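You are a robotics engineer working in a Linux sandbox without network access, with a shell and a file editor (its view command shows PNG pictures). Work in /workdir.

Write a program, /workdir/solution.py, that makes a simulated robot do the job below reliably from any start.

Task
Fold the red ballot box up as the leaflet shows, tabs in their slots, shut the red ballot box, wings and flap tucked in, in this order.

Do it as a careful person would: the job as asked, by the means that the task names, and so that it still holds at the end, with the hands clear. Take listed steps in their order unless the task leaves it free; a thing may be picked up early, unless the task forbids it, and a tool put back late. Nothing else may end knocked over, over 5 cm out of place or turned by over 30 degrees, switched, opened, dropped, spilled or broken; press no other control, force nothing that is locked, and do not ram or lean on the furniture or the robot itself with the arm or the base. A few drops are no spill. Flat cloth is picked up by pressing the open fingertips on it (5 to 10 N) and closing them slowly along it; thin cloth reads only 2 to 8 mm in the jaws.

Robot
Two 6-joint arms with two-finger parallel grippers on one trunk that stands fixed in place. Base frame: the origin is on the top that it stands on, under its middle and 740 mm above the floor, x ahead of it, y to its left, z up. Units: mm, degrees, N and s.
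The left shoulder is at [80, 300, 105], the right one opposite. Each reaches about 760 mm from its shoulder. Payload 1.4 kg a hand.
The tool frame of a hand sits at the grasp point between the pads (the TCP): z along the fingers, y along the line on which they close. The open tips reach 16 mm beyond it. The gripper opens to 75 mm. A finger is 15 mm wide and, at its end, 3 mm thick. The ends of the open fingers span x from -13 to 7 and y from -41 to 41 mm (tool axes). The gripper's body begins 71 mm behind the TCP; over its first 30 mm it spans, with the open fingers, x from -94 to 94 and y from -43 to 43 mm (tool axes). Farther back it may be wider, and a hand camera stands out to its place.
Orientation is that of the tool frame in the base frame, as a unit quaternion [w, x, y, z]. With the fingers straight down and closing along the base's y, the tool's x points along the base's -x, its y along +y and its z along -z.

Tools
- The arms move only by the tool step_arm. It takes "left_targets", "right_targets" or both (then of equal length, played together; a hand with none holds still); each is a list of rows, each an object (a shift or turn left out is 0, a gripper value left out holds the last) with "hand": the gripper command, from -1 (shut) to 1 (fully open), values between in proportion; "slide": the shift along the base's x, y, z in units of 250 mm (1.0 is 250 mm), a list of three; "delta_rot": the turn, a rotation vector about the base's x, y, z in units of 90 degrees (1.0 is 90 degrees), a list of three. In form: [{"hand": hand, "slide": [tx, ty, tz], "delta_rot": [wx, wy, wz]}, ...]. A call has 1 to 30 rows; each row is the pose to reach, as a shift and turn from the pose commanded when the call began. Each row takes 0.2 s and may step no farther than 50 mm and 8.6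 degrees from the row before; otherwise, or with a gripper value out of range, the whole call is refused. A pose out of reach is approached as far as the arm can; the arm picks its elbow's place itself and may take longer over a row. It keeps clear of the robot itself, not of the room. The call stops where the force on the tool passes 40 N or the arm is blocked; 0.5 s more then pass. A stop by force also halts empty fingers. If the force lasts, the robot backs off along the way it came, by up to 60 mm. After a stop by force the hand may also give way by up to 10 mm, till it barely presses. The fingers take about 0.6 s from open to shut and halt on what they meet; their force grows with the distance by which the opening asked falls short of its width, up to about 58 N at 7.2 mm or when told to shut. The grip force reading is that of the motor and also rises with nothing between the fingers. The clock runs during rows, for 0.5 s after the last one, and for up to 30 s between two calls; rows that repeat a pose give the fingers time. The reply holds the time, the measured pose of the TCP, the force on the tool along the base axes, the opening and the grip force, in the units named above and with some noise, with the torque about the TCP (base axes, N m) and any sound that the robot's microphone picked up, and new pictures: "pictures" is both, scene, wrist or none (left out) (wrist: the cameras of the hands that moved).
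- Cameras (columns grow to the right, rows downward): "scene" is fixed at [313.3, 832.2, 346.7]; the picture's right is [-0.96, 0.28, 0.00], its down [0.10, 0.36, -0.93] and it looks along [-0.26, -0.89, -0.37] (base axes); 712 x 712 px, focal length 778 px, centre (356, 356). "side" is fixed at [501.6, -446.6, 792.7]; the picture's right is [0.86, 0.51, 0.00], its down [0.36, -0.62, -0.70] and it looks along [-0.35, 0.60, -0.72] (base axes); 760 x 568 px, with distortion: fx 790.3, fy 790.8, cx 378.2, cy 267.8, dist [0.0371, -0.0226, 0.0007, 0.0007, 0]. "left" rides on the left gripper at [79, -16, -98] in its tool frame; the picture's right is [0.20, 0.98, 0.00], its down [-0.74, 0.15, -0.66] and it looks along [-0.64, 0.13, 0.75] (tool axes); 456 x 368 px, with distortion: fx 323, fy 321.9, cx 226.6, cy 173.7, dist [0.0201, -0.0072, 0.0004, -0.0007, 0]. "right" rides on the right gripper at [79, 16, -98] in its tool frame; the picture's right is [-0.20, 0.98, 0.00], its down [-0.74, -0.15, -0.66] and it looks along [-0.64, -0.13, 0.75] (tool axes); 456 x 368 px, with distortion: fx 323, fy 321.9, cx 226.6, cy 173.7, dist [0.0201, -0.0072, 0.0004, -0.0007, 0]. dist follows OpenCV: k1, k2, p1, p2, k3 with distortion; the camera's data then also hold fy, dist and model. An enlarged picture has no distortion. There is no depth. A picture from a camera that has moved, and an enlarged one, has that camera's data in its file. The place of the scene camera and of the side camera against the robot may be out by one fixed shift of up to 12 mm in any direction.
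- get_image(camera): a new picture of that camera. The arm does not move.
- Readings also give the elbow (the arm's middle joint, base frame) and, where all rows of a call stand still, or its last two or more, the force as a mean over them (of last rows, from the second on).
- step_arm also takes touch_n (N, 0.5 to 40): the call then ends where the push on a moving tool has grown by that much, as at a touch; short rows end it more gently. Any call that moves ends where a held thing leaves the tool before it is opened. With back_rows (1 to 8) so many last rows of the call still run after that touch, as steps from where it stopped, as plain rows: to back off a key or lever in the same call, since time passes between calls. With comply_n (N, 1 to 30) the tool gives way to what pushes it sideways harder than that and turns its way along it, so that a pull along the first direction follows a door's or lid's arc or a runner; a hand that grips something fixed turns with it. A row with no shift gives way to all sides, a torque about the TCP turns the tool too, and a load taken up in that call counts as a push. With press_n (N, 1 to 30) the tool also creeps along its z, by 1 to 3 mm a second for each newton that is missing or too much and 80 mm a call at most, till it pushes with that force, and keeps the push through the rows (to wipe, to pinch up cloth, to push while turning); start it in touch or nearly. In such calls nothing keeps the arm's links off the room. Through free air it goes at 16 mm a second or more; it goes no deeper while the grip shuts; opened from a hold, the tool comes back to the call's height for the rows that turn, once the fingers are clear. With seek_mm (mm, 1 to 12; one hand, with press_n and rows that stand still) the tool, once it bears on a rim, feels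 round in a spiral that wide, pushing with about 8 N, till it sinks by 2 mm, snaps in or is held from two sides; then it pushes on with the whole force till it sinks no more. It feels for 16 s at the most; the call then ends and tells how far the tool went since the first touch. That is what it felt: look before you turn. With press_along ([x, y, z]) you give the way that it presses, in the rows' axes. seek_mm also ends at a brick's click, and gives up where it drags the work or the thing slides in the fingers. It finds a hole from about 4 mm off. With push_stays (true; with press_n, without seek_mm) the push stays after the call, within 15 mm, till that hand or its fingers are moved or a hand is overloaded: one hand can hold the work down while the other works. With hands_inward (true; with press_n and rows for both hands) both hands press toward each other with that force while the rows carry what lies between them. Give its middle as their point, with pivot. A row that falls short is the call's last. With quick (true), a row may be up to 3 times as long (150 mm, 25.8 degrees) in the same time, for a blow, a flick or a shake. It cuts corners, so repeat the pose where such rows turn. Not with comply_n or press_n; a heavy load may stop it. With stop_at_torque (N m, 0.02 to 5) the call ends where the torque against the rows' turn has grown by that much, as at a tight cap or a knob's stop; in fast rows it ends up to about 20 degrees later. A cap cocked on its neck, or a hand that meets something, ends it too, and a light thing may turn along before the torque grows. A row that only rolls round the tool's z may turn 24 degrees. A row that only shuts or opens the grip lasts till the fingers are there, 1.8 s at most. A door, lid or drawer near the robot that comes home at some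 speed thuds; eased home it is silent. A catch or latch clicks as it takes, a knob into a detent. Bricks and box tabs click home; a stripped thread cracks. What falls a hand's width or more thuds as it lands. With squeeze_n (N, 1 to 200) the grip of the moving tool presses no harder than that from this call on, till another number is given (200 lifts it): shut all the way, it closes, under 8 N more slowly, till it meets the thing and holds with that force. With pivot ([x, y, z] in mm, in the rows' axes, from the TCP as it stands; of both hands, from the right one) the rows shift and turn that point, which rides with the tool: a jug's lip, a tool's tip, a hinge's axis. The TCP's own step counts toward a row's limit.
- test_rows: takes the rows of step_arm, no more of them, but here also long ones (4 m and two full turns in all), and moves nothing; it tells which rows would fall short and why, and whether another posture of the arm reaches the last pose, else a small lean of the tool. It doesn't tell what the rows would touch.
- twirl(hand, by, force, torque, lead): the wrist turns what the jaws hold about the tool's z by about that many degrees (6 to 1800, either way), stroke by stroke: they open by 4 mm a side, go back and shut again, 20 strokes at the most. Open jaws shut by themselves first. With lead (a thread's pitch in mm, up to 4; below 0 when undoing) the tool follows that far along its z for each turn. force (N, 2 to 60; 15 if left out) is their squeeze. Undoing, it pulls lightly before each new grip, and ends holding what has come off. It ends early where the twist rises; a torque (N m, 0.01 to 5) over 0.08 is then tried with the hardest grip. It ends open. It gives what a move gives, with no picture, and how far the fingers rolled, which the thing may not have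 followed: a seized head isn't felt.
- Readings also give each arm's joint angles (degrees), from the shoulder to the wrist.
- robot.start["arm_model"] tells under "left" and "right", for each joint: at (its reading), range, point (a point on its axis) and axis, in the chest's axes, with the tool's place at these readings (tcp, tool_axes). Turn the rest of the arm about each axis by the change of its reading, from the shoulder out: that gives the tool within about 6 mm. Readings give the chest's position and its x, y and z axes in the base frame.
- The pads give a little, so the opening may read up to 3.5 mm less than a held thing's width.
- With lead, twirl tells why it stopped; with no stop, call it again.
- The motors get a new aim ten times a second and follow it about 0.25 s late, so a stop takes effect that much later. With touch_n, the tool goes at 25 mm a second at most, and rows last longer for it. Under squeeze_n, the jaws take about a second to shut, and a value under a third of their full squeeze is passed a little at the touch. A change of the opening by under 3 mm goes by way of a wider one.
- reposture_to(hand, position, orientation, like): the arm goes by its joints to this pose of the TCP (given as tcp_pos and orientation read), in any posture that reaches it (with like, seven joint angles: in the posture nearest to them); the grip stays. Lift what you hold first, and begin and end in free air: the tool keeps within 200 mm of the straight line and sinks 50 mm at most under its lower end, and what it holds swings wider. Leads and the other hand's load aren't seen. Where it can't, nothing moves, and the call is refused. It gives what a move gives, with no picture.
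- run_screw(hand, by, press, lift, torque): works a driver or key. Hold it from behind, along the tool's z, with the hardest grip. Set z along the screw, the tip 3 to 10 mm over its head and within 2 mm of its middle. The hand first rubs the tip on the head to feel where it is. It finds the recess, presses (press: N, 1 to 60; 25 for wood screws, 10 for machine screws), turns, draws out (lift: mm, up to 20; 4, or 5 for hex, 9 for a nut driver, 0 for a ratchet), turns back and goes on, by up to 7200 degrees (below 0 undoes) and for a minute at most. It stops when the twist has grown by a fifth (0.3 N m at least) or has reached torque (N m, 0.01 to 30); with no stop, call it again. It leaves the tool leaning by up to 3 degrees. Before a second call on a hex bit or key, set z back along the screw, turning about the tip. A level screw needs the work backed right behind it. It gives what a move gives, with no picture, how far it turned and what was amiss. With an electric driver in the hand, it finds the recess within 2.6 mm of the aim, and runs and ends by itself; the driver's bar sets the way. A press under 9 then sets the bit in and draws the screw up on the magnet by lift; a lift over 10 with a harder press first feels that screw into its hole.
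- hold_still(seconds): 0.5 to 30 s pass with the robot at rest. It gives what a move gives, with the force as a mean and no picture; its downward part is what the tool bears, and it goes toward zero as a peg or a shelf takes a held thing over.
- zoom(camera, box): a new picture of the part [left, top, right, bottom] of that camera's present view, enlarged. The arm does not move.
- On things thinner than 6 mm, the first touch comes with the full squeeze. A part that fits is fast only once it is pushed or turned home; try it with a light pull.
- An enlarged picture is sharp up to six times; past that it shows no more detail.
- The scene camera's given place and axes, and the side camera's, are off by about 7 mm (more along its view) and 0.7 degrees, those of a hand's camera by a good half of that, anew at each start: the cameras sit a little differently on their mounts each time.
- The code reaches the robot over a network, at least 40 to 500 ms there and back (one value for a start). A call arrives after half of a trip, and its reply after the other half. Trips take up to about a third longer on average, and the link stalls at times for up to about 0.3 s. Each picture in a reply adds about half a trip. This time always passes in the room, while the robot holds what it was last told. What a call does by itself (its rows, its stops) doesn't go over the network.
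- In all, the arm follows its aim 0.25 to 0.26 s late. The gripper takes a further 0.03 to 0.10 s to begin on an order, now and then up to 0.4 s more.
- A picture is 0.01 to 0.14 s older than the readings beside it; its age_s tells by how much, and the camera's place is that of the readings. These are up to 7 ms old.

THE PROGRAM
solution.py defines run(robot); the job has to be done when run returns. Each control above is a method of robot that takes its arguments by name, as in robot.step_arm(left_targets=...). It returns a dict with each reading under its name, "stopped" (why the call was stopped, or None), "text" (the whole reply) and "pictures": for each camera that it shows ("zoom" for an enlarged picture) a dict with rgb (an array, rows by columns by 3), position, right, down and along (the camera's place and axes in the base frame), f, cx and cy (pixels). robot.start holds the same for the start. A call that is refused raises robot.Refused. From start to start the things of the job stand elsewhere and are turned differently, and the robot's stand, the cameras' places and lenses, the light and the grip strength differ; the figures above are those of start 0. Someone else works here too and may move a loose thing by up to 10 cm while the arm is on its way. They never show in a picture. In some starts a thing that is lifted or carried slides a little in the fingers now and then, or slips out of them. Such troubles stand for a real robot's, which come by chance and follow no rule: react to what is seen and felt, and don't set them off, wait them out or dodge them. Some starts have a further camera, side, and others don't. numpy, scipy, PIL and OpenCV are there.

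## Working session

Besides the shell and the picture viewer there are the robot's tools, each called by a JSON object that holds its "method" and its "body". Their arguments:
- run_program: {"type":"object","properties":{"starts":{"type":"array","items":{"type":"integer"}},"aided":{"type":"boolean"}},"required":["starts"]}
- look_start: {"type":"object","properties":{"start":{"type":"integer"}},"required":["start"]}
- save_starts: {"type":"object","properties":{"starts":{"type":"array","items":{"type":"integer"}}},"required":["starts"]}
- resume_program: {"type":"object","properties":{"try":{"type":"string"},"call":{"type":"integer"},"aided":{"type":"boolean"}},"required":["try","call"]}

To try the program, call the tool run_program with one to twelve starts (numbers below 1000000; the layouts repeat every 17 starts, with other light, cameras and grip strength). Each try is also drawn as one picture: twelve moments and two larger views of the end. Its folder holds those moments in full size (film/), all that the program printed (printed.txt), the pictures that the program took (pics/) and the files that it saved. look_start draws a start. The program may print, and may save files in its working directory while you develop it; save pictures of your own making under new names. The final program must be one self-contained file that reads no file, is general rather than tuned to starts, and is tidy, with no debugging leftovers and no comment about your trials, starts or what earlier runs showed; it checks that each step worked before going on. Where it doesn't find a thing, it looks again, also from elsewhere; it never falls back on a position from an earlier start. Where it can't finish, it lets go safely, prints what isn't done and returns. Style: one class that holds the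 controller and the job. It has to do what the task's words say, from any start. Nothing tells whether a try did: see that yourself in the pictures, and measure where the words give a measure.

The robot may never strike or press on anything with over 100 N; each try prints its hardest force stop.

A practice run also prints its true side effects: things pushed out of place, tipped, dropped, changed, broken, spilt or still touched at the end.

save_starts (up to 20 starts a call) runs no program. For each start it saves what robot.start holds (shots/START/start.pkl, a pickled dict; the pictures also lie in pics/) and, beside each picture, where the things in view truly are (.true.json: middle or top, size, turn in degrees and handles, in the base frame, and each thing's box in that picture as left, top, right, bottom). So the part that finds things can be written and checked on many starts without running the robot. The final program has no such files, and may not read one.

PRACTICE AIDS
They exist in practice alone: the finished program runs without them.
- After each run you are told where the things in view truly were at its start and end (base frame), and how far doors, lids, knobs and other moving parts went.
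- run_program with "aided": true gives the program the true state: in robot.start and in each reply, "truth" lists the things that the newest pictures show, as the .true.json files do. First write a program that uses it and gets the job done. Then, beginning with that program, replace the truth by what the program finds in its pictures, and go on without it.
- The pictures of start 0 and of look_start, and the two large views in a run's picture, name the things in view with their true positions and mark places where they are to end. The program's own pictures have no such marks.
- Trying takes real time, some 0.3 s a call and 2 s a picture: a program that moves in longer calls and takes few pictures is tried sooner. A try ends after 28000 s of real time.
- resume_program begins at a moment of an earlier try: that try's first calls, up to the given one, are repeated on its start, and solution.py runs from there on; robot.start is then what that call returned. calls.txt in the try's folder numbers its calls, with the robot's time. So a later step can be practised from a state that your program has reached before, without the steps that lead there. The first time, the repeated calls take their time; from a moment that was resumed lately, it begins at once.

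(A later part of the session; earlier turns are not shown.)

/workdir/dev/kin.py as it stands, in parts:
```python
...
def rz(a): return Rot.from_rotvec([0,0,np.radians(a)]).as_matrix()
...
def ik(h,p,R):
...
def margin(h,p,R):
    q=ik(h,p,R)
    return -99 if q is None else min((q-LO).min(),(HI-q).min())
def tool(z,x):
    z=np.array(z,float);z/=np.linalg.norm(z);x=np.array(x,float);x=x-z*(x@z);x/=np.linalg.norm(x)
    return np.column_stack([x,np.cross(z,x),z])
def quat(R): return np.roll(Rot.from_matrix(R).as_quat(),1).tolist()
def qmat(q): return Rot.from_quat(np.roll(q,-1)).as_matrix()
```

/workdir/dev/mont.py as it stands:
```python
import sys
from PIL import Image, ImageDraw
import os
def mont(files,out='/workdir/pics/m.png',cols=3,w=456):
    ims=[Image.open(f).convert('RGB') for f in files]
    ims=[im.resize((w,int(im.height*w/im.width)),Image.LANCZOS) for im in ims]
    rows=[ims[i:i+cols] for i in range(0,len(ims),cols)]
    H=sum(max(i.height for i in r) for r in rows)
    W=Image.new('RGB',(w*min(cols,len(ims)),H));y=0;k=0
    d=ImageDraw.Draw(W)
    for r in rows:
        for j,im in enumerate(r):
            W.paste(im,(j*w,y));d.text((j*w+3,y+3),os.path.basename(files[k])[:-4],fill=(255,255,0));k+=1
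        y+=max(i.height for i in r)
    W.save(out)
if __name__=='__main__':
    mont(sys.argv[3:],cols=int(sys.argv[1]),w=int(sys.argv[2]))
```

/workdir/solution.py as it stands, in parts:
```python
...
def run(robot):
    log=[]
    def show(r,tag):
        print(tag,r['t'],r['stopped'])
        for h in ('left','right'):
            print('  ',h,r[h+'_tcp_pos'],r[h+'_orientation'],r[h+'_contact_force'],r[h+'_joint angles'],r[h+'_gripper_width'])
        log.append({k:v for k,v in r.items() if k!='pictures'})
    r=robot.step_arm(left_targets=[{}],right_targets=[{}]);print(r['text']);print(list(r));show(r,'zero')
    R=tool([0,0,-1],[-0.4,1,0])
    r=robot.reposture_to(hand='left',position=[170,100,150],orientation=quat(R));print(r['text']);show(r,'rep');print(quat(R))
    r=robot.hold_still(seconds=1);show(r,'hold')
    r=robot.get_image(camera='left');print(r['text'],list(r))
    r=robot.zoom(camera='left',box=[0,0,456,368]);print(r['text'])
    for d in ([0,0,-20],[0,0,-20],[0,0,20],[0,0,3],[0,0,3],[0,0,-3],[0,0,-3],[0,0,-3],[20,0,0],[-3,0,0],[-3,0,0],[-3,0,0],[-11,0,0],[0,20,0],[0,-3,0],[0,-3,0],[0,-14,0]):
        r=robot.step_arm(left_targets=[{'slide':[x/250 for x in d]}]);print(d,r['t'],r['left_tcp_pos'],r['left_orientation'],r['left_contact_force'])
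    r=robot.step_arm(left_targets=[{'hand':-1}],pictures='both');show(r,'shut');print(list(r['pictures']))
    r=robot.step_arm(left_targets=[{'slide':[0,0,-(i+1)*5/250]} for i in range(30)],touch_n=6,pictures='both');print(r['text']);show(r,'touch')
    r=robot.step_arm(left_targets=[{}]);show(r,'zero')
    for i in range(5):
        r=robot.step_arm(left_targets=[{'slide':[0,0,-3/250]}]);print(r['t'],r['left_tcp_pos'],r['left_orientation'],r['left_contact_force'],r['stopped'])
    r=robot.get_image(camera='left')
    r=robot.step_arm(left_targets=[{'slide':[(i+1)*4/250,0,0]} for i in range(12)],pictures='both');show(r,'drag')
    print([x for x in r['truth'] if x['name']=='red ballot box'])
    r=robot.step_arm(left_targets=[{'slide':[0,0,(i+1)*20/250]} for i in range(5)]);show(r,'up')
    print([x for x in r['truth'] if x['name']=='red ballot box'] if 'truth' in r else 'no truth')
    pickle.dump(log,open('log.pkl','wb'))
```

View /workdir/pics/m.png

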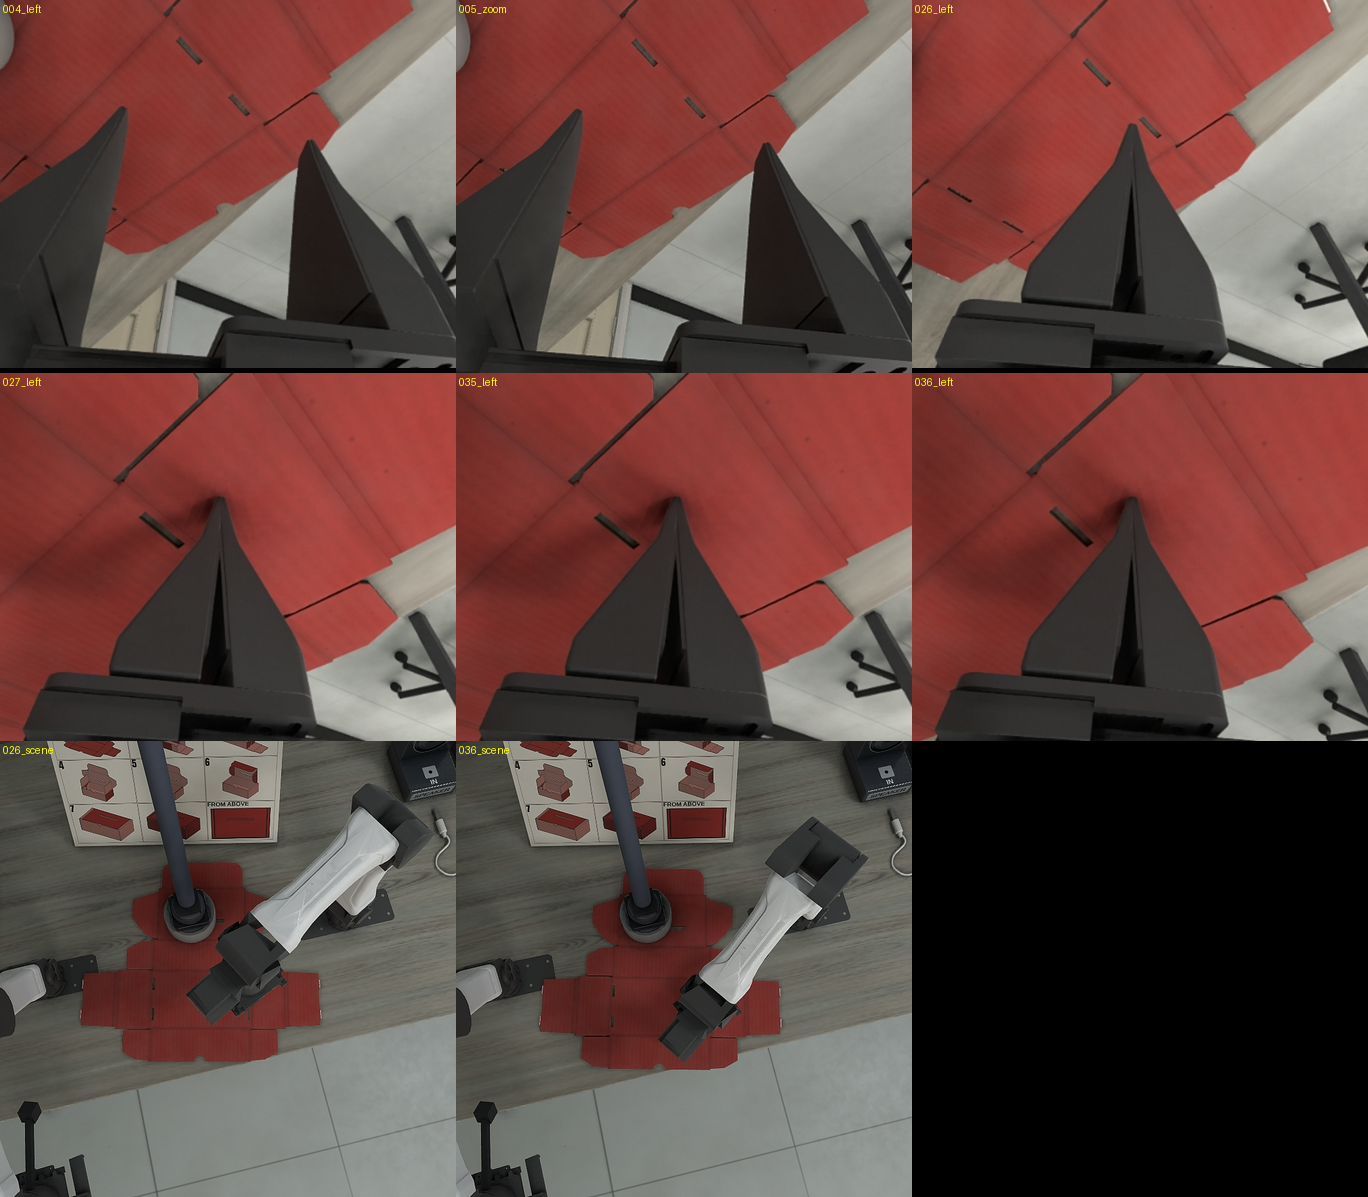

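```bash
cd /workdir; cat > dev/base.py <<'E'
import pickle
from PIL import Image
HANDS=('left','right')
class Dev:
    def __init__(s,robot):
        s.r=robot;s.last=robot.start;s.cmd={};s.n=0;s.log=[];s.truth={}
        for h in HANDS: s.cmd[h]=s.read(h)
        s.note(robot.start)
    def note(s,r):
        for x in r.get('truth') or []:
            if x['name'].startswith('red ballot box'): s.truth[x['name'][15:]]=x
    def read(s,h): return np.array(s.last[h+'_tcp_pos']),qmat(s.last[h+'_orientation'])
    def take(s,r):
        s.n+=1;s.note(r)
        if 'left_tcp_pos' in r: s.last=r
        s.log.append({k:v for k,v in r.items() if k!='pictures'})
        if r.get('stopped'): print('STOP',s.n,r['stopped'])
        extra=[l for l in r['text'].split('\n') if not l.startswith(('left','right','t:','chest','taken','stopped')) and 'times;' not in l]
        if extra: print('TEXT',s.n,extra)
        return r
    def jump(s,h,p,R):
        s.take(s.r.reposture_to(hand=h,position=list(map(float,p)),orientation=quat(R)));s.cmd[h]=(np.array(p,float),R)
    def go(s,left=None,right=None,step=20,rot=6,hold=0,**kw):
        "each: list of (p,R[,grip]) waypoints"
        way={h:(w if isinstance(w,list) else [w]) for h,w in (('left',left),('right',right)) if w is not None}
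        N=max(len(w) for w in way.values());rows={h:[] for h in way};cur=dict(s.cmd)
        for i in range(N):
            n=1;seg={}
            for h,w in way.items():
                t=w[min(i,len(w)-1)];p=np.array(t[0],float);R=t[1];g=t[2] if len(t)>2 else None
                rv=Rot.from_matrix(R@cur[h][1].T).as_rotvec()
                n=max(n,int(np.ceil(np.linalg.norm(p-cur[h][0])/step-1e-6)),int(np.ceil(np.degrees(np.linalg.norm(rv))/rot-1e-6)))
                seg[h]=(p,rv,g,R)
            for h,(p,rv,g,R) in seg.items():
                for k in range(1,n+1):
                    rows[h].append((cur[h][0]+(p-cur[h][0])*k/n,Rot.from_rotvec(rv*k/n).as_matrix()@cur[h][1],g))
                cur[h]=(p,R)
        for h in rows:
            rows[h]+=[rows[h][-1]]*hold
            m=[margin(h,p,R) for p,R,g in rows[h]]
            if min(m)<0: k=int(np.argmin(m));print('LIMIT',s.n+1,h,k,rows[h][k][0].round(),ik(h,*rows[h][k][:2]))
        L=len(next(iter(rows.values())))
        for a in range(0,L,30):
            args={}
            for h in rows:
                p0,R0=s.cmd[h];out=[]
                for p,R,g in rows[h][a:a+30]:
                    d={'slide':((p-p0)/250).tolist(),'delta_rot':(Rot.from_matrix(R@R0.T).as_rotvec()/(np.pi/2)).tolist()}
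                    if g is not None: d['hand']=float(np.clip(g/37.5-1,-1,1))
                    out.append(d)
                args[h+'_targets']=out;s.cmd[h]=(p,R)
            r=s.take(s.r.step_arm(**args,**kw))
            if r['stopped']:
                for h in rows: s.cmd[h]=s.read(h)
                break
        return r
    def frame(s):
        t=s.truth;c=np.array(t['']['centre'],float);c[2]=0
        for n,sg in (('right outer wall',1),('left outer wall',-1)):
            if n in t: u=(np.array(t[n]['pivot'],float)-c)*sg
        if 'right outer wall' in t and 'left outer wall' in t: u=np.array(t['right outer wall']['pivot'],float)-t['left outer wall']['pivot']
        s.c=c;s.B=rz(np.degrees(np.arctan2(u[1],u[0])))
    def P(s,tip,z,x,g=None):
        "pose from tip place and axes in the box frame"
        R=s.B@tool(z,x);p=s.c+s.B@np.array(tip,float)-16*R[:,2]
        return (p,R) if g is None else (p,R,g)
    def tip(s,h):
        p,R=s.read(h);return s.B.T@(p+16*R[:,2]-s.c)
    def show(s,tag,*names):
        a=' '.join(f"{''.join(w[0] for w in n.split())}={s.truth[n]['now']:.0f}" for n in s.truth if n and (abs(s.truth[n]['now'])>1.5))
        b=s.truth['']
        print(f"{tag}#{s.n} t{s.last['t']:.0f}",' '.join(f"{h[0].upper()}{s.tip(h).round().astype(int).tolist()}F{(s.B.T@s.last[h+'_contact_force']).round().astype(int).tolist()}" for h in HANDS).replace(', ',','),[int(v) for v in b['centre']],b['yaw'],b['tilt'],a)
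    def snap(s,name,cams=('scene','side'),c=None,rad=190):
        c=s.c+[0,0,50] if c is None else np.array(c)
        for cam in cams:
            if cam in HANDS: r=s.take(s.r.get_image(camera=cam));im=r['pictures'][cam]['rgb']
            else:
                k=s.cams[cam];d=c-k['position'];z=d@k['along'];u=k['cx']+k['f']*(d@k['right'])/z;v=k['cy']+k['f']*(d@k['down'])/z;w=k['f']*rad/z
                H,W=k['shape'];r=s.take(s.r.zoom(camera=cam,box=[int(max(0,u-w)),int(max(0,v-w*H/W)),int(min(W,u+w)),int(min(H,v+w*H/W))]));im=r['pictures']['zoom']['rgb']
            Image.fromarray(im).save(f'v{s.n:03d}_{name}_{cam}.png')
    def begin(s):
        s.cams={c:dict({k:v for k,v in p.items() if k!='rgb'},shape=p['rgb'].shape[:2]) for c,p in s.last['pictures'].items() if c not in HANDS}
        s.frame()
    def save(s,name='state.pkl'):
        pickle.dump({k:v for k,v in s.__dict__.items() if k not in('r','last')},open(name,'wb'))
E
cat > dev/exp.py <<'E'
def run(robot):
    s=Dev(robot);s.begin()
    k=s.cams['scene']
    p=k['position']+k['along']*420;print(p)
    zz=np.array([0,0,-1.]);a=k['along'].copy();a[2]=0;a/=np.linalg.norm(a);rr=np.cross(a,[0,0,1])
    s.jump('left',p,tool(zz,rr));s.snap('a',['scene'],p+[0,0,40],90)
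    s.go(left=(p,tool(zz,-a)),rot=8);s.snap('b',['scene'],p+[0,0,40],90)
    s.go(left=(p,tool(zz,-a),0),hold=3);s.snap('c',['scene'],p+[0,0,40],90);s.snap('d',['scene'],p+[0,0,0],35)
    s.go(left=(p,tool(zz,rr),0),rot=8);s.snap('e',['scene'],p+[0,0,0],35)
    # pin
    z=[-0.35,0,-1];x=[1,-0.3,0]
    s.jump('left',*s.P([50,10,100],z,x));s.go(left=s.P([50,10,-4],z,x,0),step=10);s.show('pin')
    z=[0.2,0.7,-1];x=[-1,0,0]
    print(ik('right',*s.P([-45,-130,0],z,x)))
    s.jump('right',*s.P([-45,-135,80],z,x));s.go(right=s.P([-45,-135,-3],z,x,0),step=10);s.snap('f',['scene','side','right']);s.show('down')
    s.go(right=s.P([-45,-108,-3],z,x),step=5);s.snap('g',['right']);s.show('in')
    for a in (15,30,50,70,90):
        c,sn=np.cos(np.radians(a)),np.sin(np.radians(a))
        s.go(right=s.P([-45,-56.5-50*c-3*sn,50*sn-3*c],z,x),step=5);s.snap('h',['scene']);s.show(f'a{a}')
    s.go(right=s.P([-45,-130,50],z,x),step=5);s.snap('i',['scene']);s.show('off')
    s.take(robot.hold_still(seconds=10));s.snap('i',['scene']);s.show('wait')
    s.save()
E
cat dev/kin.py dev/base.py dev/exp.py > solution.py
```

```text
(no output)
```

{"method": "run_program", "body": {"starts": [11], "aided": true}}

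```text
start 11: the program crashed; ended at 0 s after 1 calls; force stops 0; side effects: none; picture: runs/004_start11/film.png
truly, at the start (base frame, mm): red ballot box middle [186.0, 17.0, 2.0], turned 80.0 degrees; red ballot box right inner wall middle [223.0, 212.0, 2.0], turned to 0.0 degrees (shut 90.0, open 0.0); red ballot box right front ear middle [293.0, 119.0, 2.0], turned to -0.0 degrees (shut 90.0, open 0.0); red ballot box right wall top middle [216.0, 179.0, 2.0], turned to 0.0 degrees (shut 90.0, open 0.0); red ballot box left front ear middle [250.0, -117.0, 2.0], turned to -0.0 degrees (shut 90.0, open 0.0); red ballot box right outer wall middle [210.0, 144.0, 2.0], turned to -0.0 degrees (shut 90.0, open 0.0); red ballot box left inner wall middle [150.0, -179.0, 2.0], turned to 0.0 degrees (shut 90.0, open 0.0); red ballot box left wall top middle [157.0, -146.0, 2.0], turned to 0.0 degrees (shut 90.0, open 0.0); red ballot box left outer wall middle [163.0, -111.0, 2.0], turned to -0.0 degrees (shut 90.0, open 0.0); red ballot box right back ear middle [123.0, 150.0, 2.0], turned to -0.0 degrees (shut 90.0, open 0.0); red ballot box front wall middle [273.0, 1.0, 2.0], turned to 0.0 degrees (shut 90.0, open 0.0); red ballot box left back ear middle [80.0, -86.0, 2.0], turned to 0.0 degrees (shut 90.0, open 0.0); red ballot box right lid wing middle [34.0, 157.0, 2.0], turned to 0.0 degrees (shut 90.0, open 0.0); red ballot box back wall middle [100.0, 32.0, 2.0], turned to -0.0 degrees (shut 90.0, open 0.0)
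truly, at the end (base frame, mm): red ballot box middle [186.0, 17.0, 2.0], turned 80.0 degrees; red ballot box right inner wall middle [223.0, 212.0, 2.0], turned to 0.0 degrees (shut 90.0, open 0.0); red ballot box right front ear middle [293.0, 119.0, 2.0], turned to -0.0 degrees (shut 90.0, open 0.0); red ballot box right wall top middle [216.0, 179.0, 2.0], turned to 0.0 degrees (shut 90.0, open 0.0); red ballot box left front ear middle [250.0, -117.0, 2.0], turned to -0.0 degrees (shut 90.0, open 0.0); red ballot box right outer wall middle [210.0, 144.0, 2.0], turned to -0.0 degrees (shut 90.0, open 0.0); red ballot box left inner wall middle [150.0, -179.0, 2.0], turned to 0.0 degrees (shut 90.0, open 0.0); red ballot box left wall top middle [157.0, -146.0, 2.0], turned to 0.0 degrees (shut 90.0, open 0.0); red ballot box left outer wall middle [163.0, -111.0, 2.0], turned to -0.0 degrees (shut 90.0, open 0.0); red ballot box right back ear middle [123.0, 150.0, 2.0], turned to -0.0 degrees (shut 90.0, open 0.0); red ballot box front wall middle [273.0, 1.0, 2.0], turned to 0.0 degrees (shut 90.0, open 0.0); red ballot box left back ear middle [80.0, -86.0, 2.0], turned to 0.0 degrees (shut 90.0, open 0.0); red ballot box right lid wing middle [34.0, 157.0, 2.0], turned to 0.0 degrees (shut 90.0, open 0.0); red ballot box back wall middle [100.0, 32.0, 2.0], turned to -0.0 degrees (shut 90.0, open 0.0)
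truly, parts that move: red ballot box right inner wall turns from 90 (shut) to 0 (open) degrees: 0 at the start, 0 to 0 on the way, 0 at the end; red ballot box right front ear turns from 90 (shut) to 0 (open) degrees: -0 at the start, -0 to -0 on the way, -0 at the end; red ballot box right wall top turns from 90 (shut) to 0 (open) degrees: 0 at the start, 0 to 0 on the way, 0 at the end; red ballot box left front ear turns from 90 (shut) to 0 (open) degrees: -0 at the start, -0 to -0 on the way, -0 at the end; red ballot box right outer wall turns from 90 (shut) to 0 (open) degrees: -0 at the start, -0 to -0 on the way, -0 at the end; red ballot box left inner wall turns from 90 (shut) to 0 (open) degrees: 0 at the start, 0 to 0 on the way, 0 at the end; red ballot box left wall top turns from 90 (shut) to 0 (open) degrees: 0 at the start, 0 to 0 on the way, 0 at the end; red ballot box left outer wall turns from 90 (shut) to 0 (open) degrees: -0 at the start, -0 to -0 on the way, -0 at the end
[258.038 448.516 237.622]
Traceback (most recent call last):
  File "solution.py", line 130, in run
    s.jump('left',p,tool(zz,rr));s.snap('a',['scene'],p+[0,0,40],90)
    ~~~~~~^^^^^^^^^^^^^^^^^^^^^^
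  File "solution.py", line 61, in jump
    s.take(s.r.reposture_to(hand=h,position=list(map(float,p)),orientation=quat(R)));s.cmd[h]=(np.array(p,float),R)
           ~~~~~~~~~~~~~~~~^^^^^^^^^^^^^^^^^^^^^^^^^^^^^^^^^^^^^^^^^^^^^^^^^^^^^^^^
Refused: it found no way there; nothing moved
```

```bash
cd /workdir; sed -i "s/p=k\['position'\]+k\['along'\]\*420;print(p)/p=np.array([290.,440,125])/; s/rr=np.cross(a,\[0,0,1\])/rr=np.cross(a,[0,0,1]);print(ik('left',p,tool(zz,rr)),ik('left',p,tool(zz,-a)))/; s/tool(zz,-a)/tool(zz,a)/g" dev/exp.py; cat dev/kin.py dev/base.py dev/exp.py > solution.py; python3 -c "
import sys;sys.path.insert(0,'dev')
from kin import *
import pickle
k=pickle.load(open('shots/11/start.pkl','rb'))['pictures']['scene'];p=np.array([290.,440,125])
zz=np.array([0,0,-1.]);a=k['along'].copy();a[2]=0;a/=np.linalg.norm(a);rr=np.cross(a,[0,0,1]);print(ik('left',p,tool(zz,rr)),ik('left',p,tool(zz,a)))"
```

```text
[-23.36348062   3.85738162 100.60801884  75.53459955  90.
 -57.99383042] [-34.64398413   8.214938    95.77097376  76.01408824  90.
  20.72566607]
```

{"method": "run_program", "body": {"starts": [11], "aided": true}}

```text
start 11: the program crashed; ended at 20 s after 12 calls; force stops 0; side effects: ballot box is still touched; picture: runs/005_start11/film.png
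truly, at the start (base frame, mm): red ballot box middle [186.0, 17.0, 2.0], turned 80.0 degrees; red ballot box right inner wall middle [223.0, 212.0, 2.0], turned to 0.0 degrees (shut 90.0, open 0.0); red ballot box right front ear middle [293.0, 119.0, 2.0], turned to -0.0 degrees (shut 90.0, open 0.0); red ballot box right wall top middle [216.0, 179.0, 2.0], turned to 0.0 degrees (shut 90.0, open 0.0); red ballot box left front ear middle [250.0, -117.0, 2.0], turned to -0.0 degrees (shut 90.0, open 0.0); red ballot box right outer wall middle [210.0, 144.0, 2.0], turned to -0.0 degrees (shut 90.0, open 0.0); red ballot box left inner wall middle [150.0, -179.0, 2.0], turned to 0.0 degrees (shut 90.0, open 0.0); red ballot box left wall top middle [157.0, -146.0, 2.0], turned to 0.0 degrees (shut 90.0, open 0.0); red ballot box left outer wall middle [163.0, -111.0, 2.0], turned to -0.0 degrees (shut 90.0, open 0.0); red ballot box right back ear middle [123.0, 150.0, 2.0], turned to -0.0 degrees (shut 90.0, open 0.0); red ballot box front wall middle [273.0, 1.0, 2.0], turned to 0.0 degrees (shut 90.0, open 0.0); red ballot box left back ear middle [80.0, -86.0, 2.0], turned to 0.0 degrees (shut 90.0, open 0.0); red ballot box right lid wing middle [34.0, 157.0, 2.0], turned to 0.0 degrees (shut 90.0, open 0.0); red ballot box back wall middle [100.0, 32.0, 2.0], turned to -0.0 degrees (shut 90.0, open 0.0)
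truly, at the end (base frame, mm): red ballot box middle [186.0, 17.0, 2.0], turned 80.0 degrees; red ballot box back wall middle [100.0, 32.0, 2.0], turned to 0.0 degrees (shut 90.0, open 0.0); red ballot box right outer wall middle [210.0, 144.0, 2.0], turned to 0.0 degrees (shut 90.0, open 0.0); red ballot box front wall middle [273.0, 1.0, 2.0], turned to 0.0 degrees (shut 90.0, open 0.0); red ballot box right back ear middle [123.0, 150.0, 2.0], turned to 0.0 degrees (shut 90.0, open 0.0); red ballot box right wall top middle [216.0, 179.0, 2.0], turned to -0.0 degrees (shut 90.0, open 0.0); red ballot box right front ear middle [293.0, 119.0, 2.0], turned to 0.0 degrees (shut 90.0, open 0.0); red ballot box right inner wall middle [223.0, 212.0, 2.0], turned to -0.0 degrees (shut 90.0, open 0.0); red ballot box lid middle [14.0, 48.0, 2.0], turned to -0.0 degrees (shut 90.0, open 0.0); red ballot box left outer wall middle [163.0, -111.0, 2.0], turned to 0.0 degrees (shut 90.0, open 0.0); red ballot box left back ear middle [80.0, -86.0, 2.0], turned to 0.0 degrees (shut 90.0, open 0.0); red ballot box right lid wing middle [34.0, 157.0, 2.0], turned to 0.0 degrees (shut 90.0, open 0.0); red ballot box left front ear middle [250.0, -117.0, 2.0], turned to 0.0 degrees (shut 90.0, open 0.0); red ballot box left wall top middle [157.0, -146.0, 2.0], turned to -0.0 degrees (shut 90.0, open 0.0); red ballot box left lid wing middle [-5.0, -60.0, 2.0], turned to -0.0 degrees (shut 90.0, open 0.0); red ballot box left inner wall middle [150.0, -179.0, 2.0], turned to -0.0 degrees (shut 90.0, open 0.0)
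truly, parts that move: red ballot box right inner wall turns from 90 (shut) to 0 (open) degrees: 0 at the start, 0 to 0 on the way, -0 at the end; red ballot box right front ear turns from 90 (shut) to 0 (open) degrees: -0 at the start, -0 to -0 on the way, 0 at the end; red ballot box right wall top turns from 90 (shut) to 0 (open) degrees: 0 at the start, 0 to 0 on the way, -0 at the end; red ballot box left front ear turns from 90 (shut) to 0 (open) degrees: -0 at the start, -0 to -0 on the way, 0 at the end; red ballot box right outer wall turns from 90 (shut) to 0 (open) degrees: -0 at the start, -0 to -0 on the way, 0 at the end; red ballot box left inner wall turns from 90 (shut) to 0 (open) degrees: 0 at the start, 0 to 0 on the way, -0 at the end; red ballot box left wall top turns from 90 (shut) to 0 (open) degrees: 0 at the start, 0 to 0 on the way, -0 at the end; red ballot box left outer wall turns from 90 (shut) to 0 (open) degrees: -0 at the start, -0 to -0 on the way, 0 at the end
[-23.36348062   3.85738162 100.60801884  75.53459955  90.
 -57.99383042] [-34.64398413   8.214938    95.77097376  76.01408824  90.
  20.72566607]
pin#11 t20 L[49,9,1]F[1,1,2] R[-270,-263,105]F[1,0,1] [186, 17, 2] 80.0 0 
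[ 34.5901037   46.2869072   72.29062754  80.96780931  59.08004898
 -47.64682416]
Traceback (most recent call last):
  File "solution.py", line 139, in run
    s.jump('right',*s.P([-45,-135,80],z,x));s.go(right=s.P([-45,-135,-3],z,x,0),step=10);s.snap('f',['scene','side','right']);s.show('down')
    ~~~~~~^^^^^^^^^^^^^^^^^^^^^^^^^^^^^^^^^
  File "solution.py", line 61, in jump
    s.take(s.r.reposture_to(hand=h,position=list(map(float,p)),orientation=quat(R)));s.cmd[h]=(np.array(p,float),R)
           ~~~~~~~~~~~~~~~~^^^^^^^^^^^^^^^^^^^^^^^^^^^^^^^^^^^^^^^^^^^^^^^^^^^^^^^^
Refused: it found no way there; nothing moved
```

```bash
cd /workdir/runs/005_start11; python3 /workdir/dev/mont.py 3 500 v*.png film/11*
```

```text
(no output)
```

View /workdir/pics/m.png

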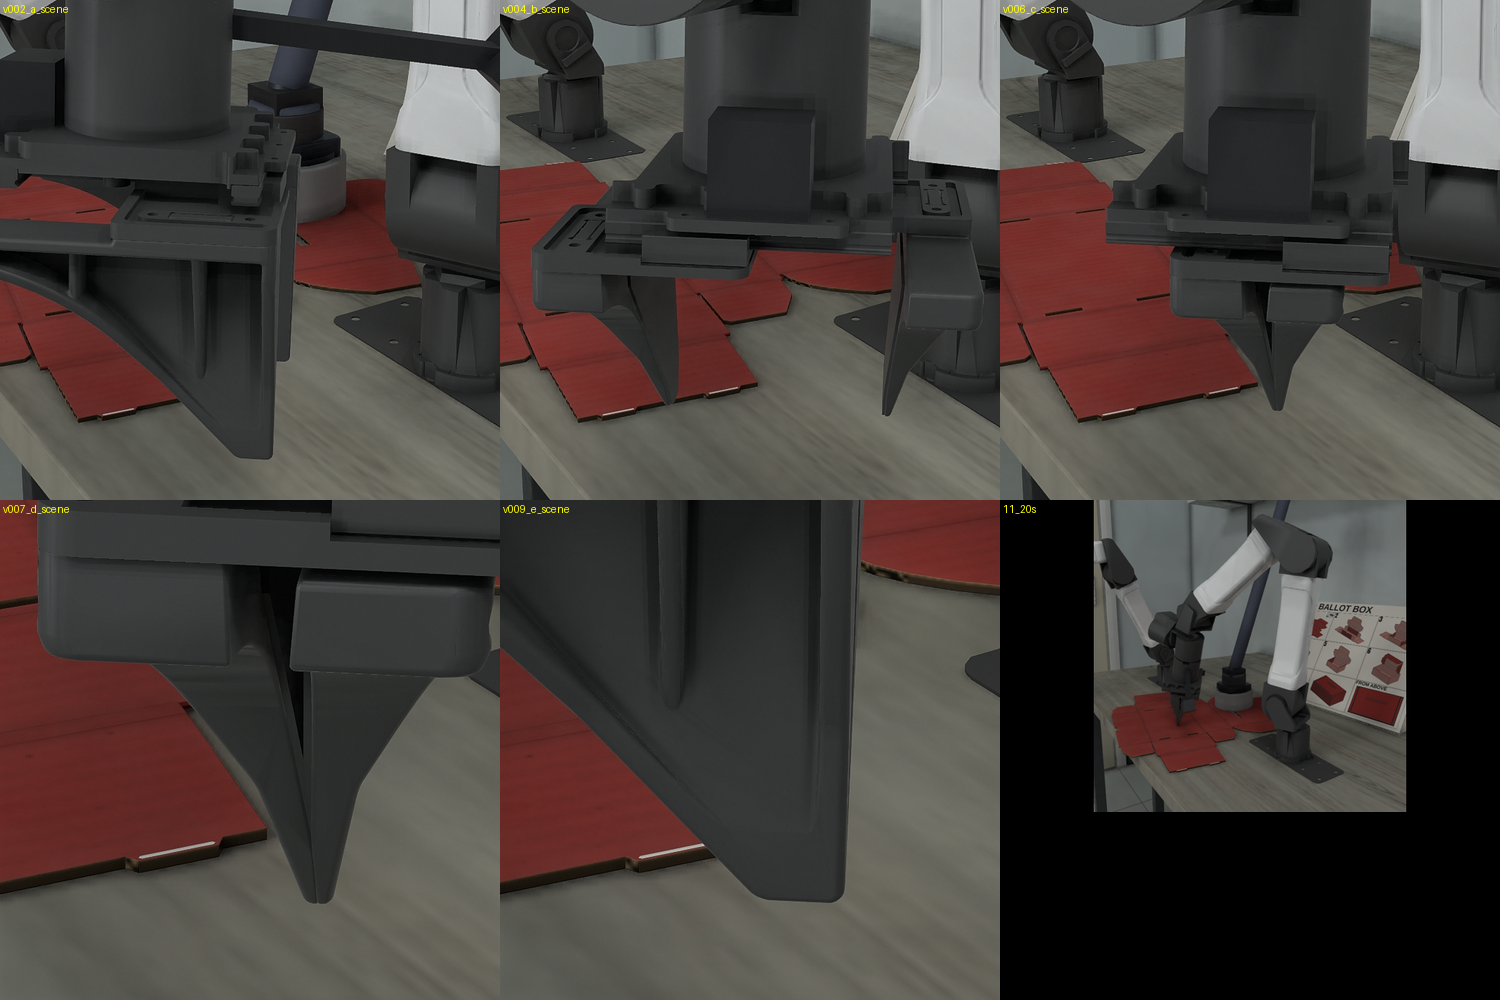

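```bash
cd /workdir; cat > dev/dry.py <<'E'
import sys,pickle,json,runpy,os,numpy as np
sys.path.insert(0,'/workdir/dev')
from kin import *
class Mock:
    class Refused(Exception): pass
    def __init__(s,n):
        s.start=pickle.load(open(f'/workdir/shots/{n}/start.pkl','rb'))
        th={}
        for c in ('scene','side'):
            for x in json.load(open(f'/workdir/shots/{n}/pics/000_{c}.true.json'))['things']: th[x['name']]=x
        s.start['truth']=list(th.values());s.t=0
        s.p={h:(np.array(s.start[h+'_tcp_pos']),qmat(s.start[h+'_orientation'])) for h in('left','right')}
    def rep(s):
        r=dict(s.start,text='',t=s.t)
        for h in s.p: r[h+'_tcp_pos']=s.p[h][0].tolist();r[h+'_orientation']=quat(s.p[h][1])
        return r
    def reposture_to(s,hand,position,orientation,like=None):
        s.p[hand]=(np.array(position),qmat(orientation));s.t+=2
        if margin(hand,*s.p[hand])<0: print('JUMP LIMIT',hand,ik(hand,*s.p[hand]))
        return s.rep()
    def step_arm(s,left_targets=None,right_targets=None,**k):
        for h,t in(('left',left_targets),('right',right_targets)):
            if t:
                p,R=s.p[h];s.p[h]=(p+250*np.array(t[-1].get('slide',[0,0,0])),Rot.from_rotvec(np.array(t[-1].get('delta_rot',[0,0,0]))*np.pi/2).as_matrix()@R);n=len(t)
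        s.t+=.2*n+.5
        return s.rep()
    def hold_still(s,seconds): return s.rep()
    def get_image(s,camera): return dict(text='',pictures={camera:s.start['pictures'][camera]})
    def zoom(s,camera,box): return dict(text='',pictures={'zoom':s.start['pictures'][camera]})
if __name__=='__main__':
    os.makedirs('/tmp/dry',exist_ok=True);os.chdir('/tmp/dry')
    runpy.run_path('/workdir/solution.py')['run'](Mock(int(sys.argv[1])))
E
cat > dev/exp.py <<'E'
def run(robot):
    s=Dev(robot);s.begin()
    z=[-0.35,0,-1];x=[1,-0.3,0]
    s.jump('left',*s.P([50,10,100],z,x));s.go(left=s.P([50,10,-6],z,x,0),step=10);s.show('pin')
    z=[0.7,0.7,-1];x=[-1,0,0]
    s.jump('right',*s.P([-45,-135,80],z,x));s.go(right=s.P([-45,-135,-1],z,x,0),step=10);s.snap('f',['scene','side','right']);s.show('down')
    s.go(right=s.P([-45,-108,-1],z,x),step=5);s.snap('g',['right']);s.show('in')
    for a in (15,30,50,70,90):
        c,sn=np.cos(np.radians(a)),np.sin(np.radians(a))
        s.go(right=s.P([-45,-56.5-50*c-3*sn,50*sn-3*c],z,x),step=5);s.snap('h',['scene']);s.show(f'a{a}')
    s.go(right=s.P([-45,-130,50],z,x),step=5);s.snap('i',['scene']);s.show('off')
    s.take(robot.hold_still(seconds=10));s.snap('i',['scene']);s.show('wait')
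    s.save()
E
cat dev/kin.py dev/base.py dev/exp.py > solution.py; python3 dev/dry.py 11 | grep -i "limit\|error"
```

```text
(no output)
```

{"method": "run_program", "body": {"starts": [11], "aided": true}}

```text
start 11: the program ran to its end; ended at 43 s after 23 calls; force stops 0; side effects: ballot box is still touched; picture: runs/006_start11/film.png
truly, at the start (base frame, mm): red ballot box middle [186.0, 17.0, 2.0], turned 80.0 degrees; red ballot box right inner wall middle [223.0, 212.0, 2.0], turned to 0.0 degrees (shut 90.0, open 0.0); red ballot box right front ear middle [293.0, 119.0, 2.0], turned to -0.0 degrees (shut 90.0, open 0.0); red ballot box right wall top middle [216.0, 179.0, 2.0], turned to 0.0 degrees (shut 90.0, open 0.0); red ballot box left front ear middle [250.0, -117.0, 2.0], turned to -0.0 degrees (shut 90.0, open 0.0); red ballot box right outer wall middle [210.0, 144.0, 2.0], turned to -0.0 degrees (shut 90.0, open 0.0); red ballot box left inner wall middle [150.0, -179.0, 2.0], turned to 0.0 degrees (shut 90.0, open 0.0); red ballot box left wall top middle [157.0, -146.0, 2.0], turned to 0.0 degrees (shut 90.0, open 0.0); red ballot box left outer wall middle [163.0, -111.0, 2.0], turned to -0.0 degrees (shut 90.0, open 0.0); red ballot box right back ear middle [123.0, 150.0, 2.0], turned to -0.0 degrees (shut 90.0, open 0.0); red ballot box front wall middle [273.0, 1.0, 2.0], turned to 0.0 degrees (shut 90.0, open 0.0); red ballot box left back ear middle [80.0, -86.0, 2.0], turned to 0.0 degrees (shut 90.0, open 0.0); red ballot box right lid wing middle [34.0, 157.0, 2.0], turned to 0.0 degrees (shut 90.0, open 0.0); red ballot box back wall middle [100.0, 32.0, 2.0], turned to -0.0 degrees (shut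 90.0, open 0.0)
truly, at the end (base frame, mm): red ballot box middle [187.0, 16.0, 2.0], turned 80.0 degrees; red ballot box back wall middle [100.0, 32.0, 2.0], turned to 0.0 degrees (shut 90.0, open 0.0); red ballot box front wall middle [273.0, 0.0, 2.0], turned to 0.0 degrees (shut 90.0, open 0.0); red ballot box right outer wall middle [210.0, 144.0, 2.0], turned to 0.0 degrees (shut 90.0, open 0.0); red ballot box left front ear middle [250.0, -118.0, 2.0], turned to -0.0 degrees (shut 90.0, open 0.0); red ballot box right back ear middle [123.0, 150.0, 2.0], turned to 0.0 degrees (shut 90.0, open 0.0); red ballot box right wall top middle [217.0, 178.0, 2.0], turned to -0.0 degrees (shut 90.0, open 0.0); red ballot box right front ear middle [294.0, 118.0, 2.0], turned to 0.0 degrees (shut 90.0, open 0.0); red ballot box right inner wall middle [223.0, 212.0, 2.0], turned to -0.0 degrees (shut 90.0, open 0.0); red ballot box left outer wall middle [163.0, -112.0, 2.0], turned to 0.0 degrees (shut 90.0, open 0.0); red ballot box lid middle [14.0, 48.0, 2.0], turned to -0.0 degrees (shut 90.0, open 0.0); red ballot box left back ear middle [80.0, -86.0, 2.0], turned to 0.0 degrees (shut 90.0, open 0.0); red ballot box right lid wing middle [35.0, 156.0, 2.0], turned to 0.0 degrees (shut 90.0, open 0.0); red ballot box left wall top middle [157.0, -146.0, 2.0], turned to -0.0 degrees (shut 90.0, open 0.0); red ballot box left inner wall middle [150.0, -180.0, 2.0], turned to -0.0 degrees (shut 90.0, open 0.0); red ballot box left lid wing middle [-5.0, -61.0, 2.0], turned to 0.0 degrees (shut 90.0, open 0.0)
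truly, parts that move: red ballot box right inner wall turns from 90 (shut) to 0 (open) degrees: 0 at the start, 0 to 0 on the way, -0 at the end; red ballot box right front ear turns from 90 (shut) to 0 (open) degrees: -0 at the start, -0 to -0 on the way, 0 at the end; red ballot box right wall top turns from 90 (shut) to 0 (open) degrees: 0 at the start, 0 to 0 on the way, -0 at the end; red ballot box left front ear turns from 90 (shut) to 0 (open) degrees: -0 at the start, -0 to -0 on the way, -0 at the end; red ballot box right outer wall turns from 90 (shut) to 0 (open) degrees: -0 at the start, -0 to -0 on the way, 0 at the end; red ballot box left inner wall turns from 90 (shut) to 0 (open) degrees: 0 at the start, 0 to 0 on the way, -0 at the end; red ballot box left wall top turns from 90 (shut) to 0 (open) degrees: 0 at the start, 0 to 0 on the way, -0 at the end; red ballot box left outer wall turns from 90 (shut) to 0 (open) degrees: -0 at the start, -0 to -0 on the way, 0 at the end
pin#2 t5 L[50,10,1]F[0,2,6] R[-270,-263,105]F[0,-1,-1] [186, 17, 2] 80.0 0 
down#7 t9 L[50,10,1]F[1,1,7] R[-44,-136,3]F[1,0,1] [187, 16, 2] 80.0 0 
in#9 t14 L[50,10,1]F[1,0,7] R[-45,-127,-5]F[0,-5,0] [187, 16, 2] 80.0 0 
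a15#11 t16 L[50,10,1]F[3,1,8] R[-45,-127,-3]F[0,-5,-3] [187, 16, 2] 80.0 0 
a30#13 t18 L[50,10,1]F[1,0,7] R[-43,-126,5]F[1,-5,-4] [187, 16, 2] 80.0 0 
a50#15 t21 L[50,10,1]F[2,1,7] R[-47,-96,31]F[1,-2,-1] [187, 16, 2] 80.0 0 
a70#17 t23 L[50,10,1]F[1,1,8] R[-47,-80,42]F[1,-1,0] [187, 16, 2] 80.0 0 
a90#19 t26 L[50,10,1]F[1,1,7] R[-46,-62,46]F[0,-2,0] [187, 16, 2] 80.0 0 
off#21 t31 L[50,10,1]F[0,1,7] R[-45,-129,51]F[0,2,0] [187, 16, 2] 80.0 0 
wait#23 t43 L[50,10,1]F[1,1,6] R[-45,-130,51]F[0,0,0] [187, 16, 2] 80.0 0
```

```bash
cd /workdir/runs/006_start11; python3 /workdir/dev/mont.py 3 500 v004* v005* v006* v008* v010* v012*
```

```text
Traceback (most recent call last):
  File "/workdir/dev/mont.py", line 17, in <module>
    mont(sys.argv[3:],cols=int(sys.argv[1]),w=int(sys.argv[2]))
    ~~~~^^^^^^^^^^^^^^^^^^^^^^^^^^^^^^^^^^^^^^^^^^^^^^^^^^^^^^^
  File "/workdir/dev/mont.py", line 5, in mont
    ims=[Image.open(f).convert('RGB') for f in files]
         ~~~~~~~~~~^^^
FileNotFoundError: [Errno 2] No such file or directory: 'v004*'
```

View /workdir/pics/m.png

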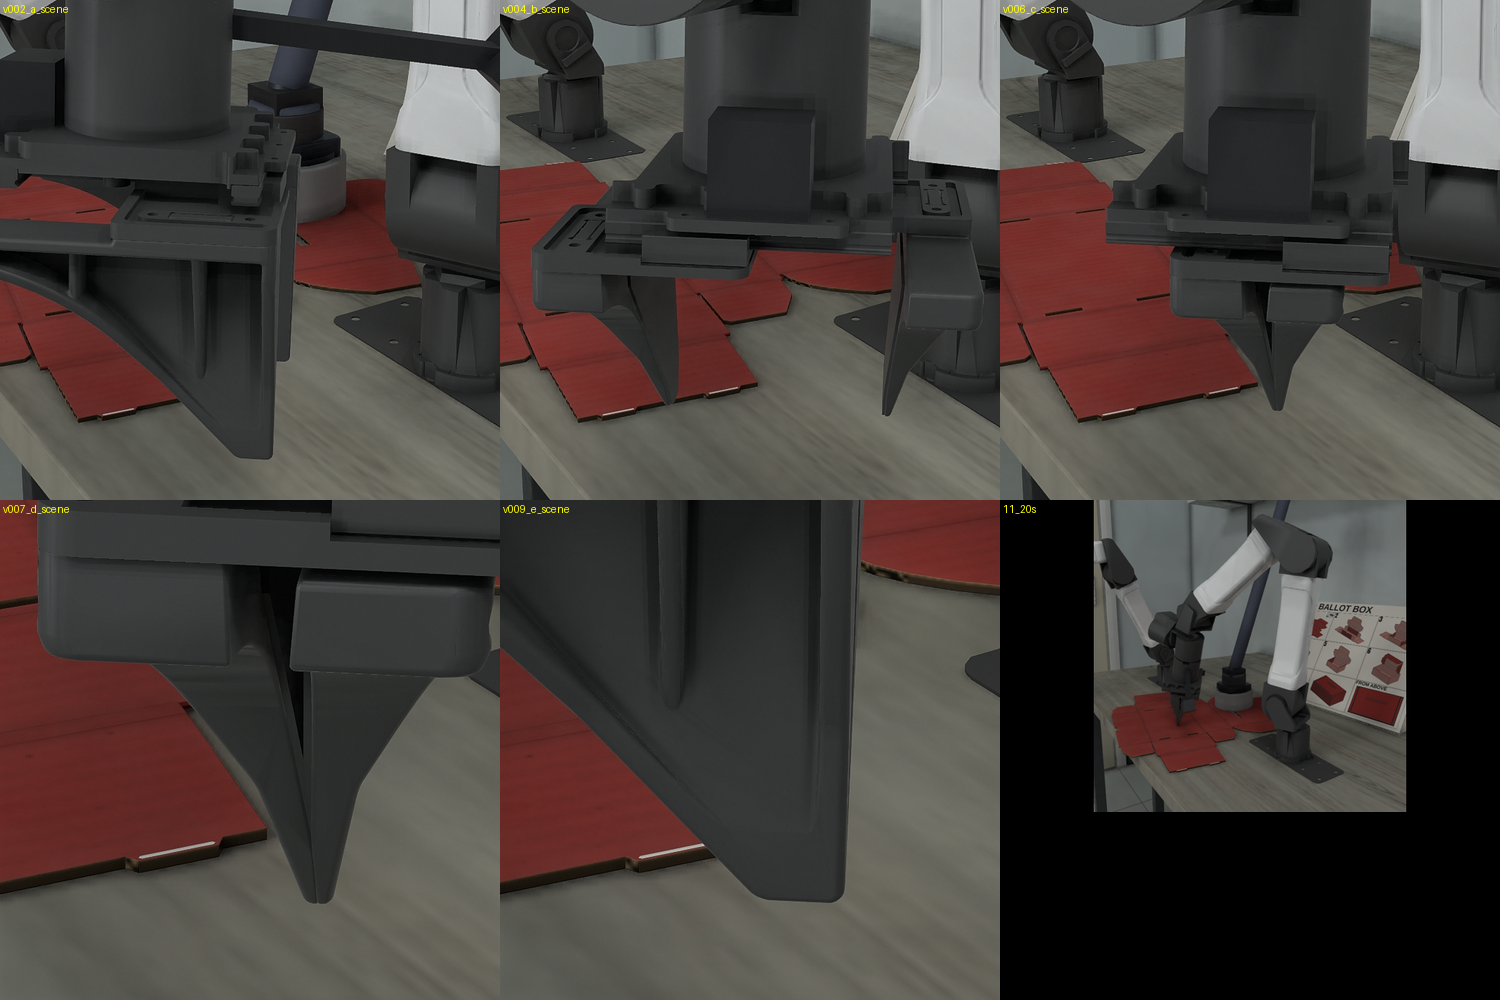

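```bash
cd /workdir; cat > v <<'E'
#!/usr/bin/env python3
"v COLS WIDTH [regex] [rundir-glob]: montage of the newest run's saved views"
import sys,glob,re,os
sys.path.insert(0,'/workdir/dev')
from mont import mont
d=sorted(glob.glob('/workdir/runs/'+(sys.argv[4] if len(sys.argv)>4 else '*')))[-1]
f=[x for x in sorted(glob.glob(d+'/v*.png')+glob.glob(d+'/v*.jpg')) if re.search(sys.argv[3] if len(sys.argv)>3 else '.',os.path.basename(x))]
if os.path.exists('/workdir/pics/m.png'): os.remove('/workdir/pics/m.png')
print(d,len(f));mont(f,cols=int(sys.argv[1]),w=int(sys.argv[2]))
E
chmod +x v; ./v 3 450 'v00|v01[02]'
```

```text
/workdir/runs/006_start11 4
```

View /workdir/pics/m.png

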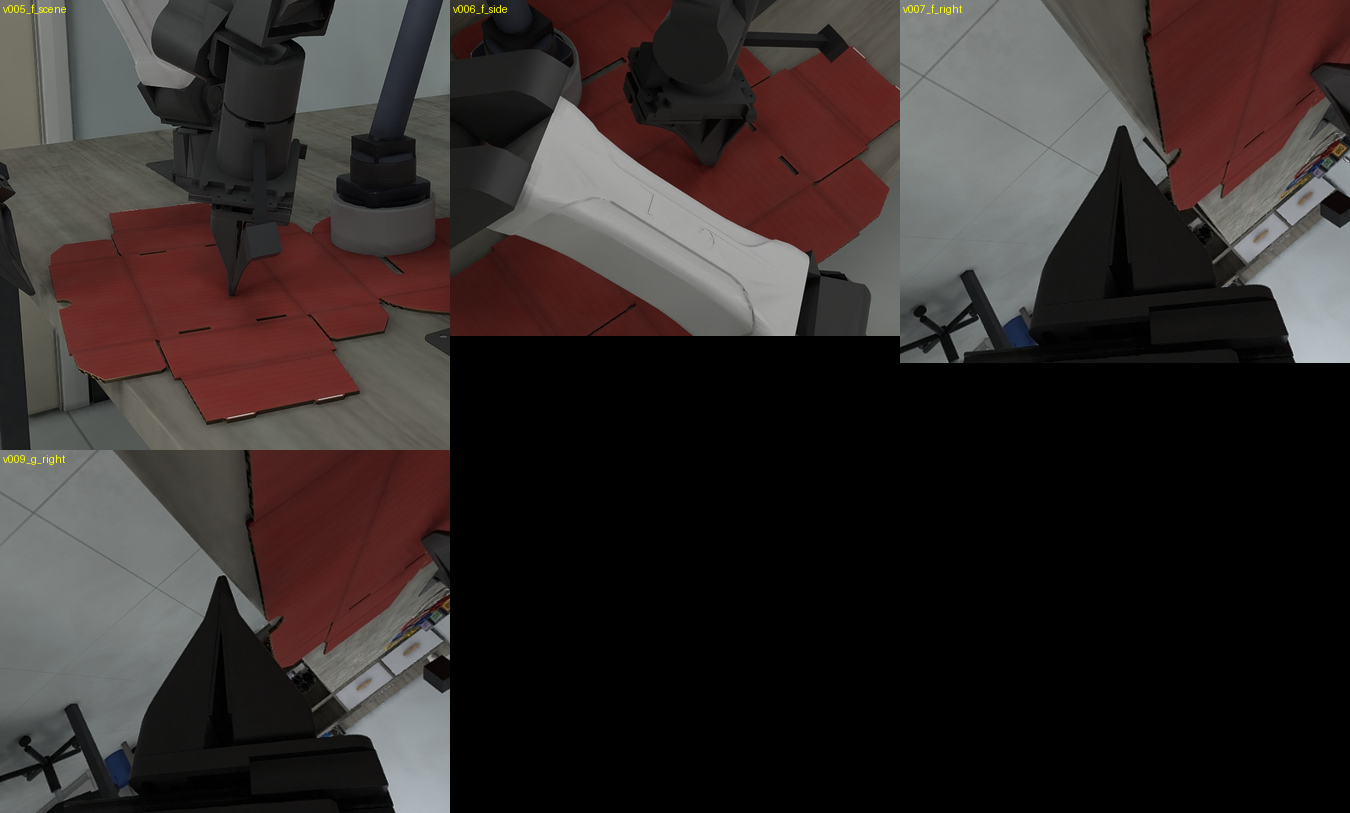

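```bash
cd /workdir; cat > dev/exp.py <<'E'
def run(robot):
    s=Dev(robot);s.begin()
    z=[-0.35,0,-1];x=[1,-0.3,0]
    s.jump('left',*s.P([50,25,100],z,x));s.go(left=s.P([50,25,-6],z,x,0),step=10);s.show('pin')
    z=[0.5,0.8,-1];x=[-1,0,0]
    s.jump('right',*s.P([-45,-135,60],z,x));s.go(right=s.P([-45,-135,-3],z,x,0),step=10);s.snap('f',['scene','right']);s.show('down')
    s.go(right=s.P([-45,-108,-3],z,x),step=5);s.snap('g',['scene','right']);s.show('in')
    for a in (10,20,35,50,70,90):
        c,sn=np.cos(np.radians(a)),np.sin(np.radians(a))
        s.go(right=s.P([-45,-56.5-50*c-3*sn,50*sn-3*c],z,x),step=5);s.snap('h',['scene']);s.show(f'a{a}')
    s.go(right=s.P([-45,-130,50],z,x),step=5);s.snap('i',['scene']);s.show('off')
    s.take(robot.hold_still(seconds=10));s.snap('i',['scene']);s.show('wait')
    s.save()
E
cat dev/kin.py dev/base.py dev/exp.py > solution.py; python3 dev/dry.py 3 | grep -i "limit\|error"
```

```text
(no output)
```

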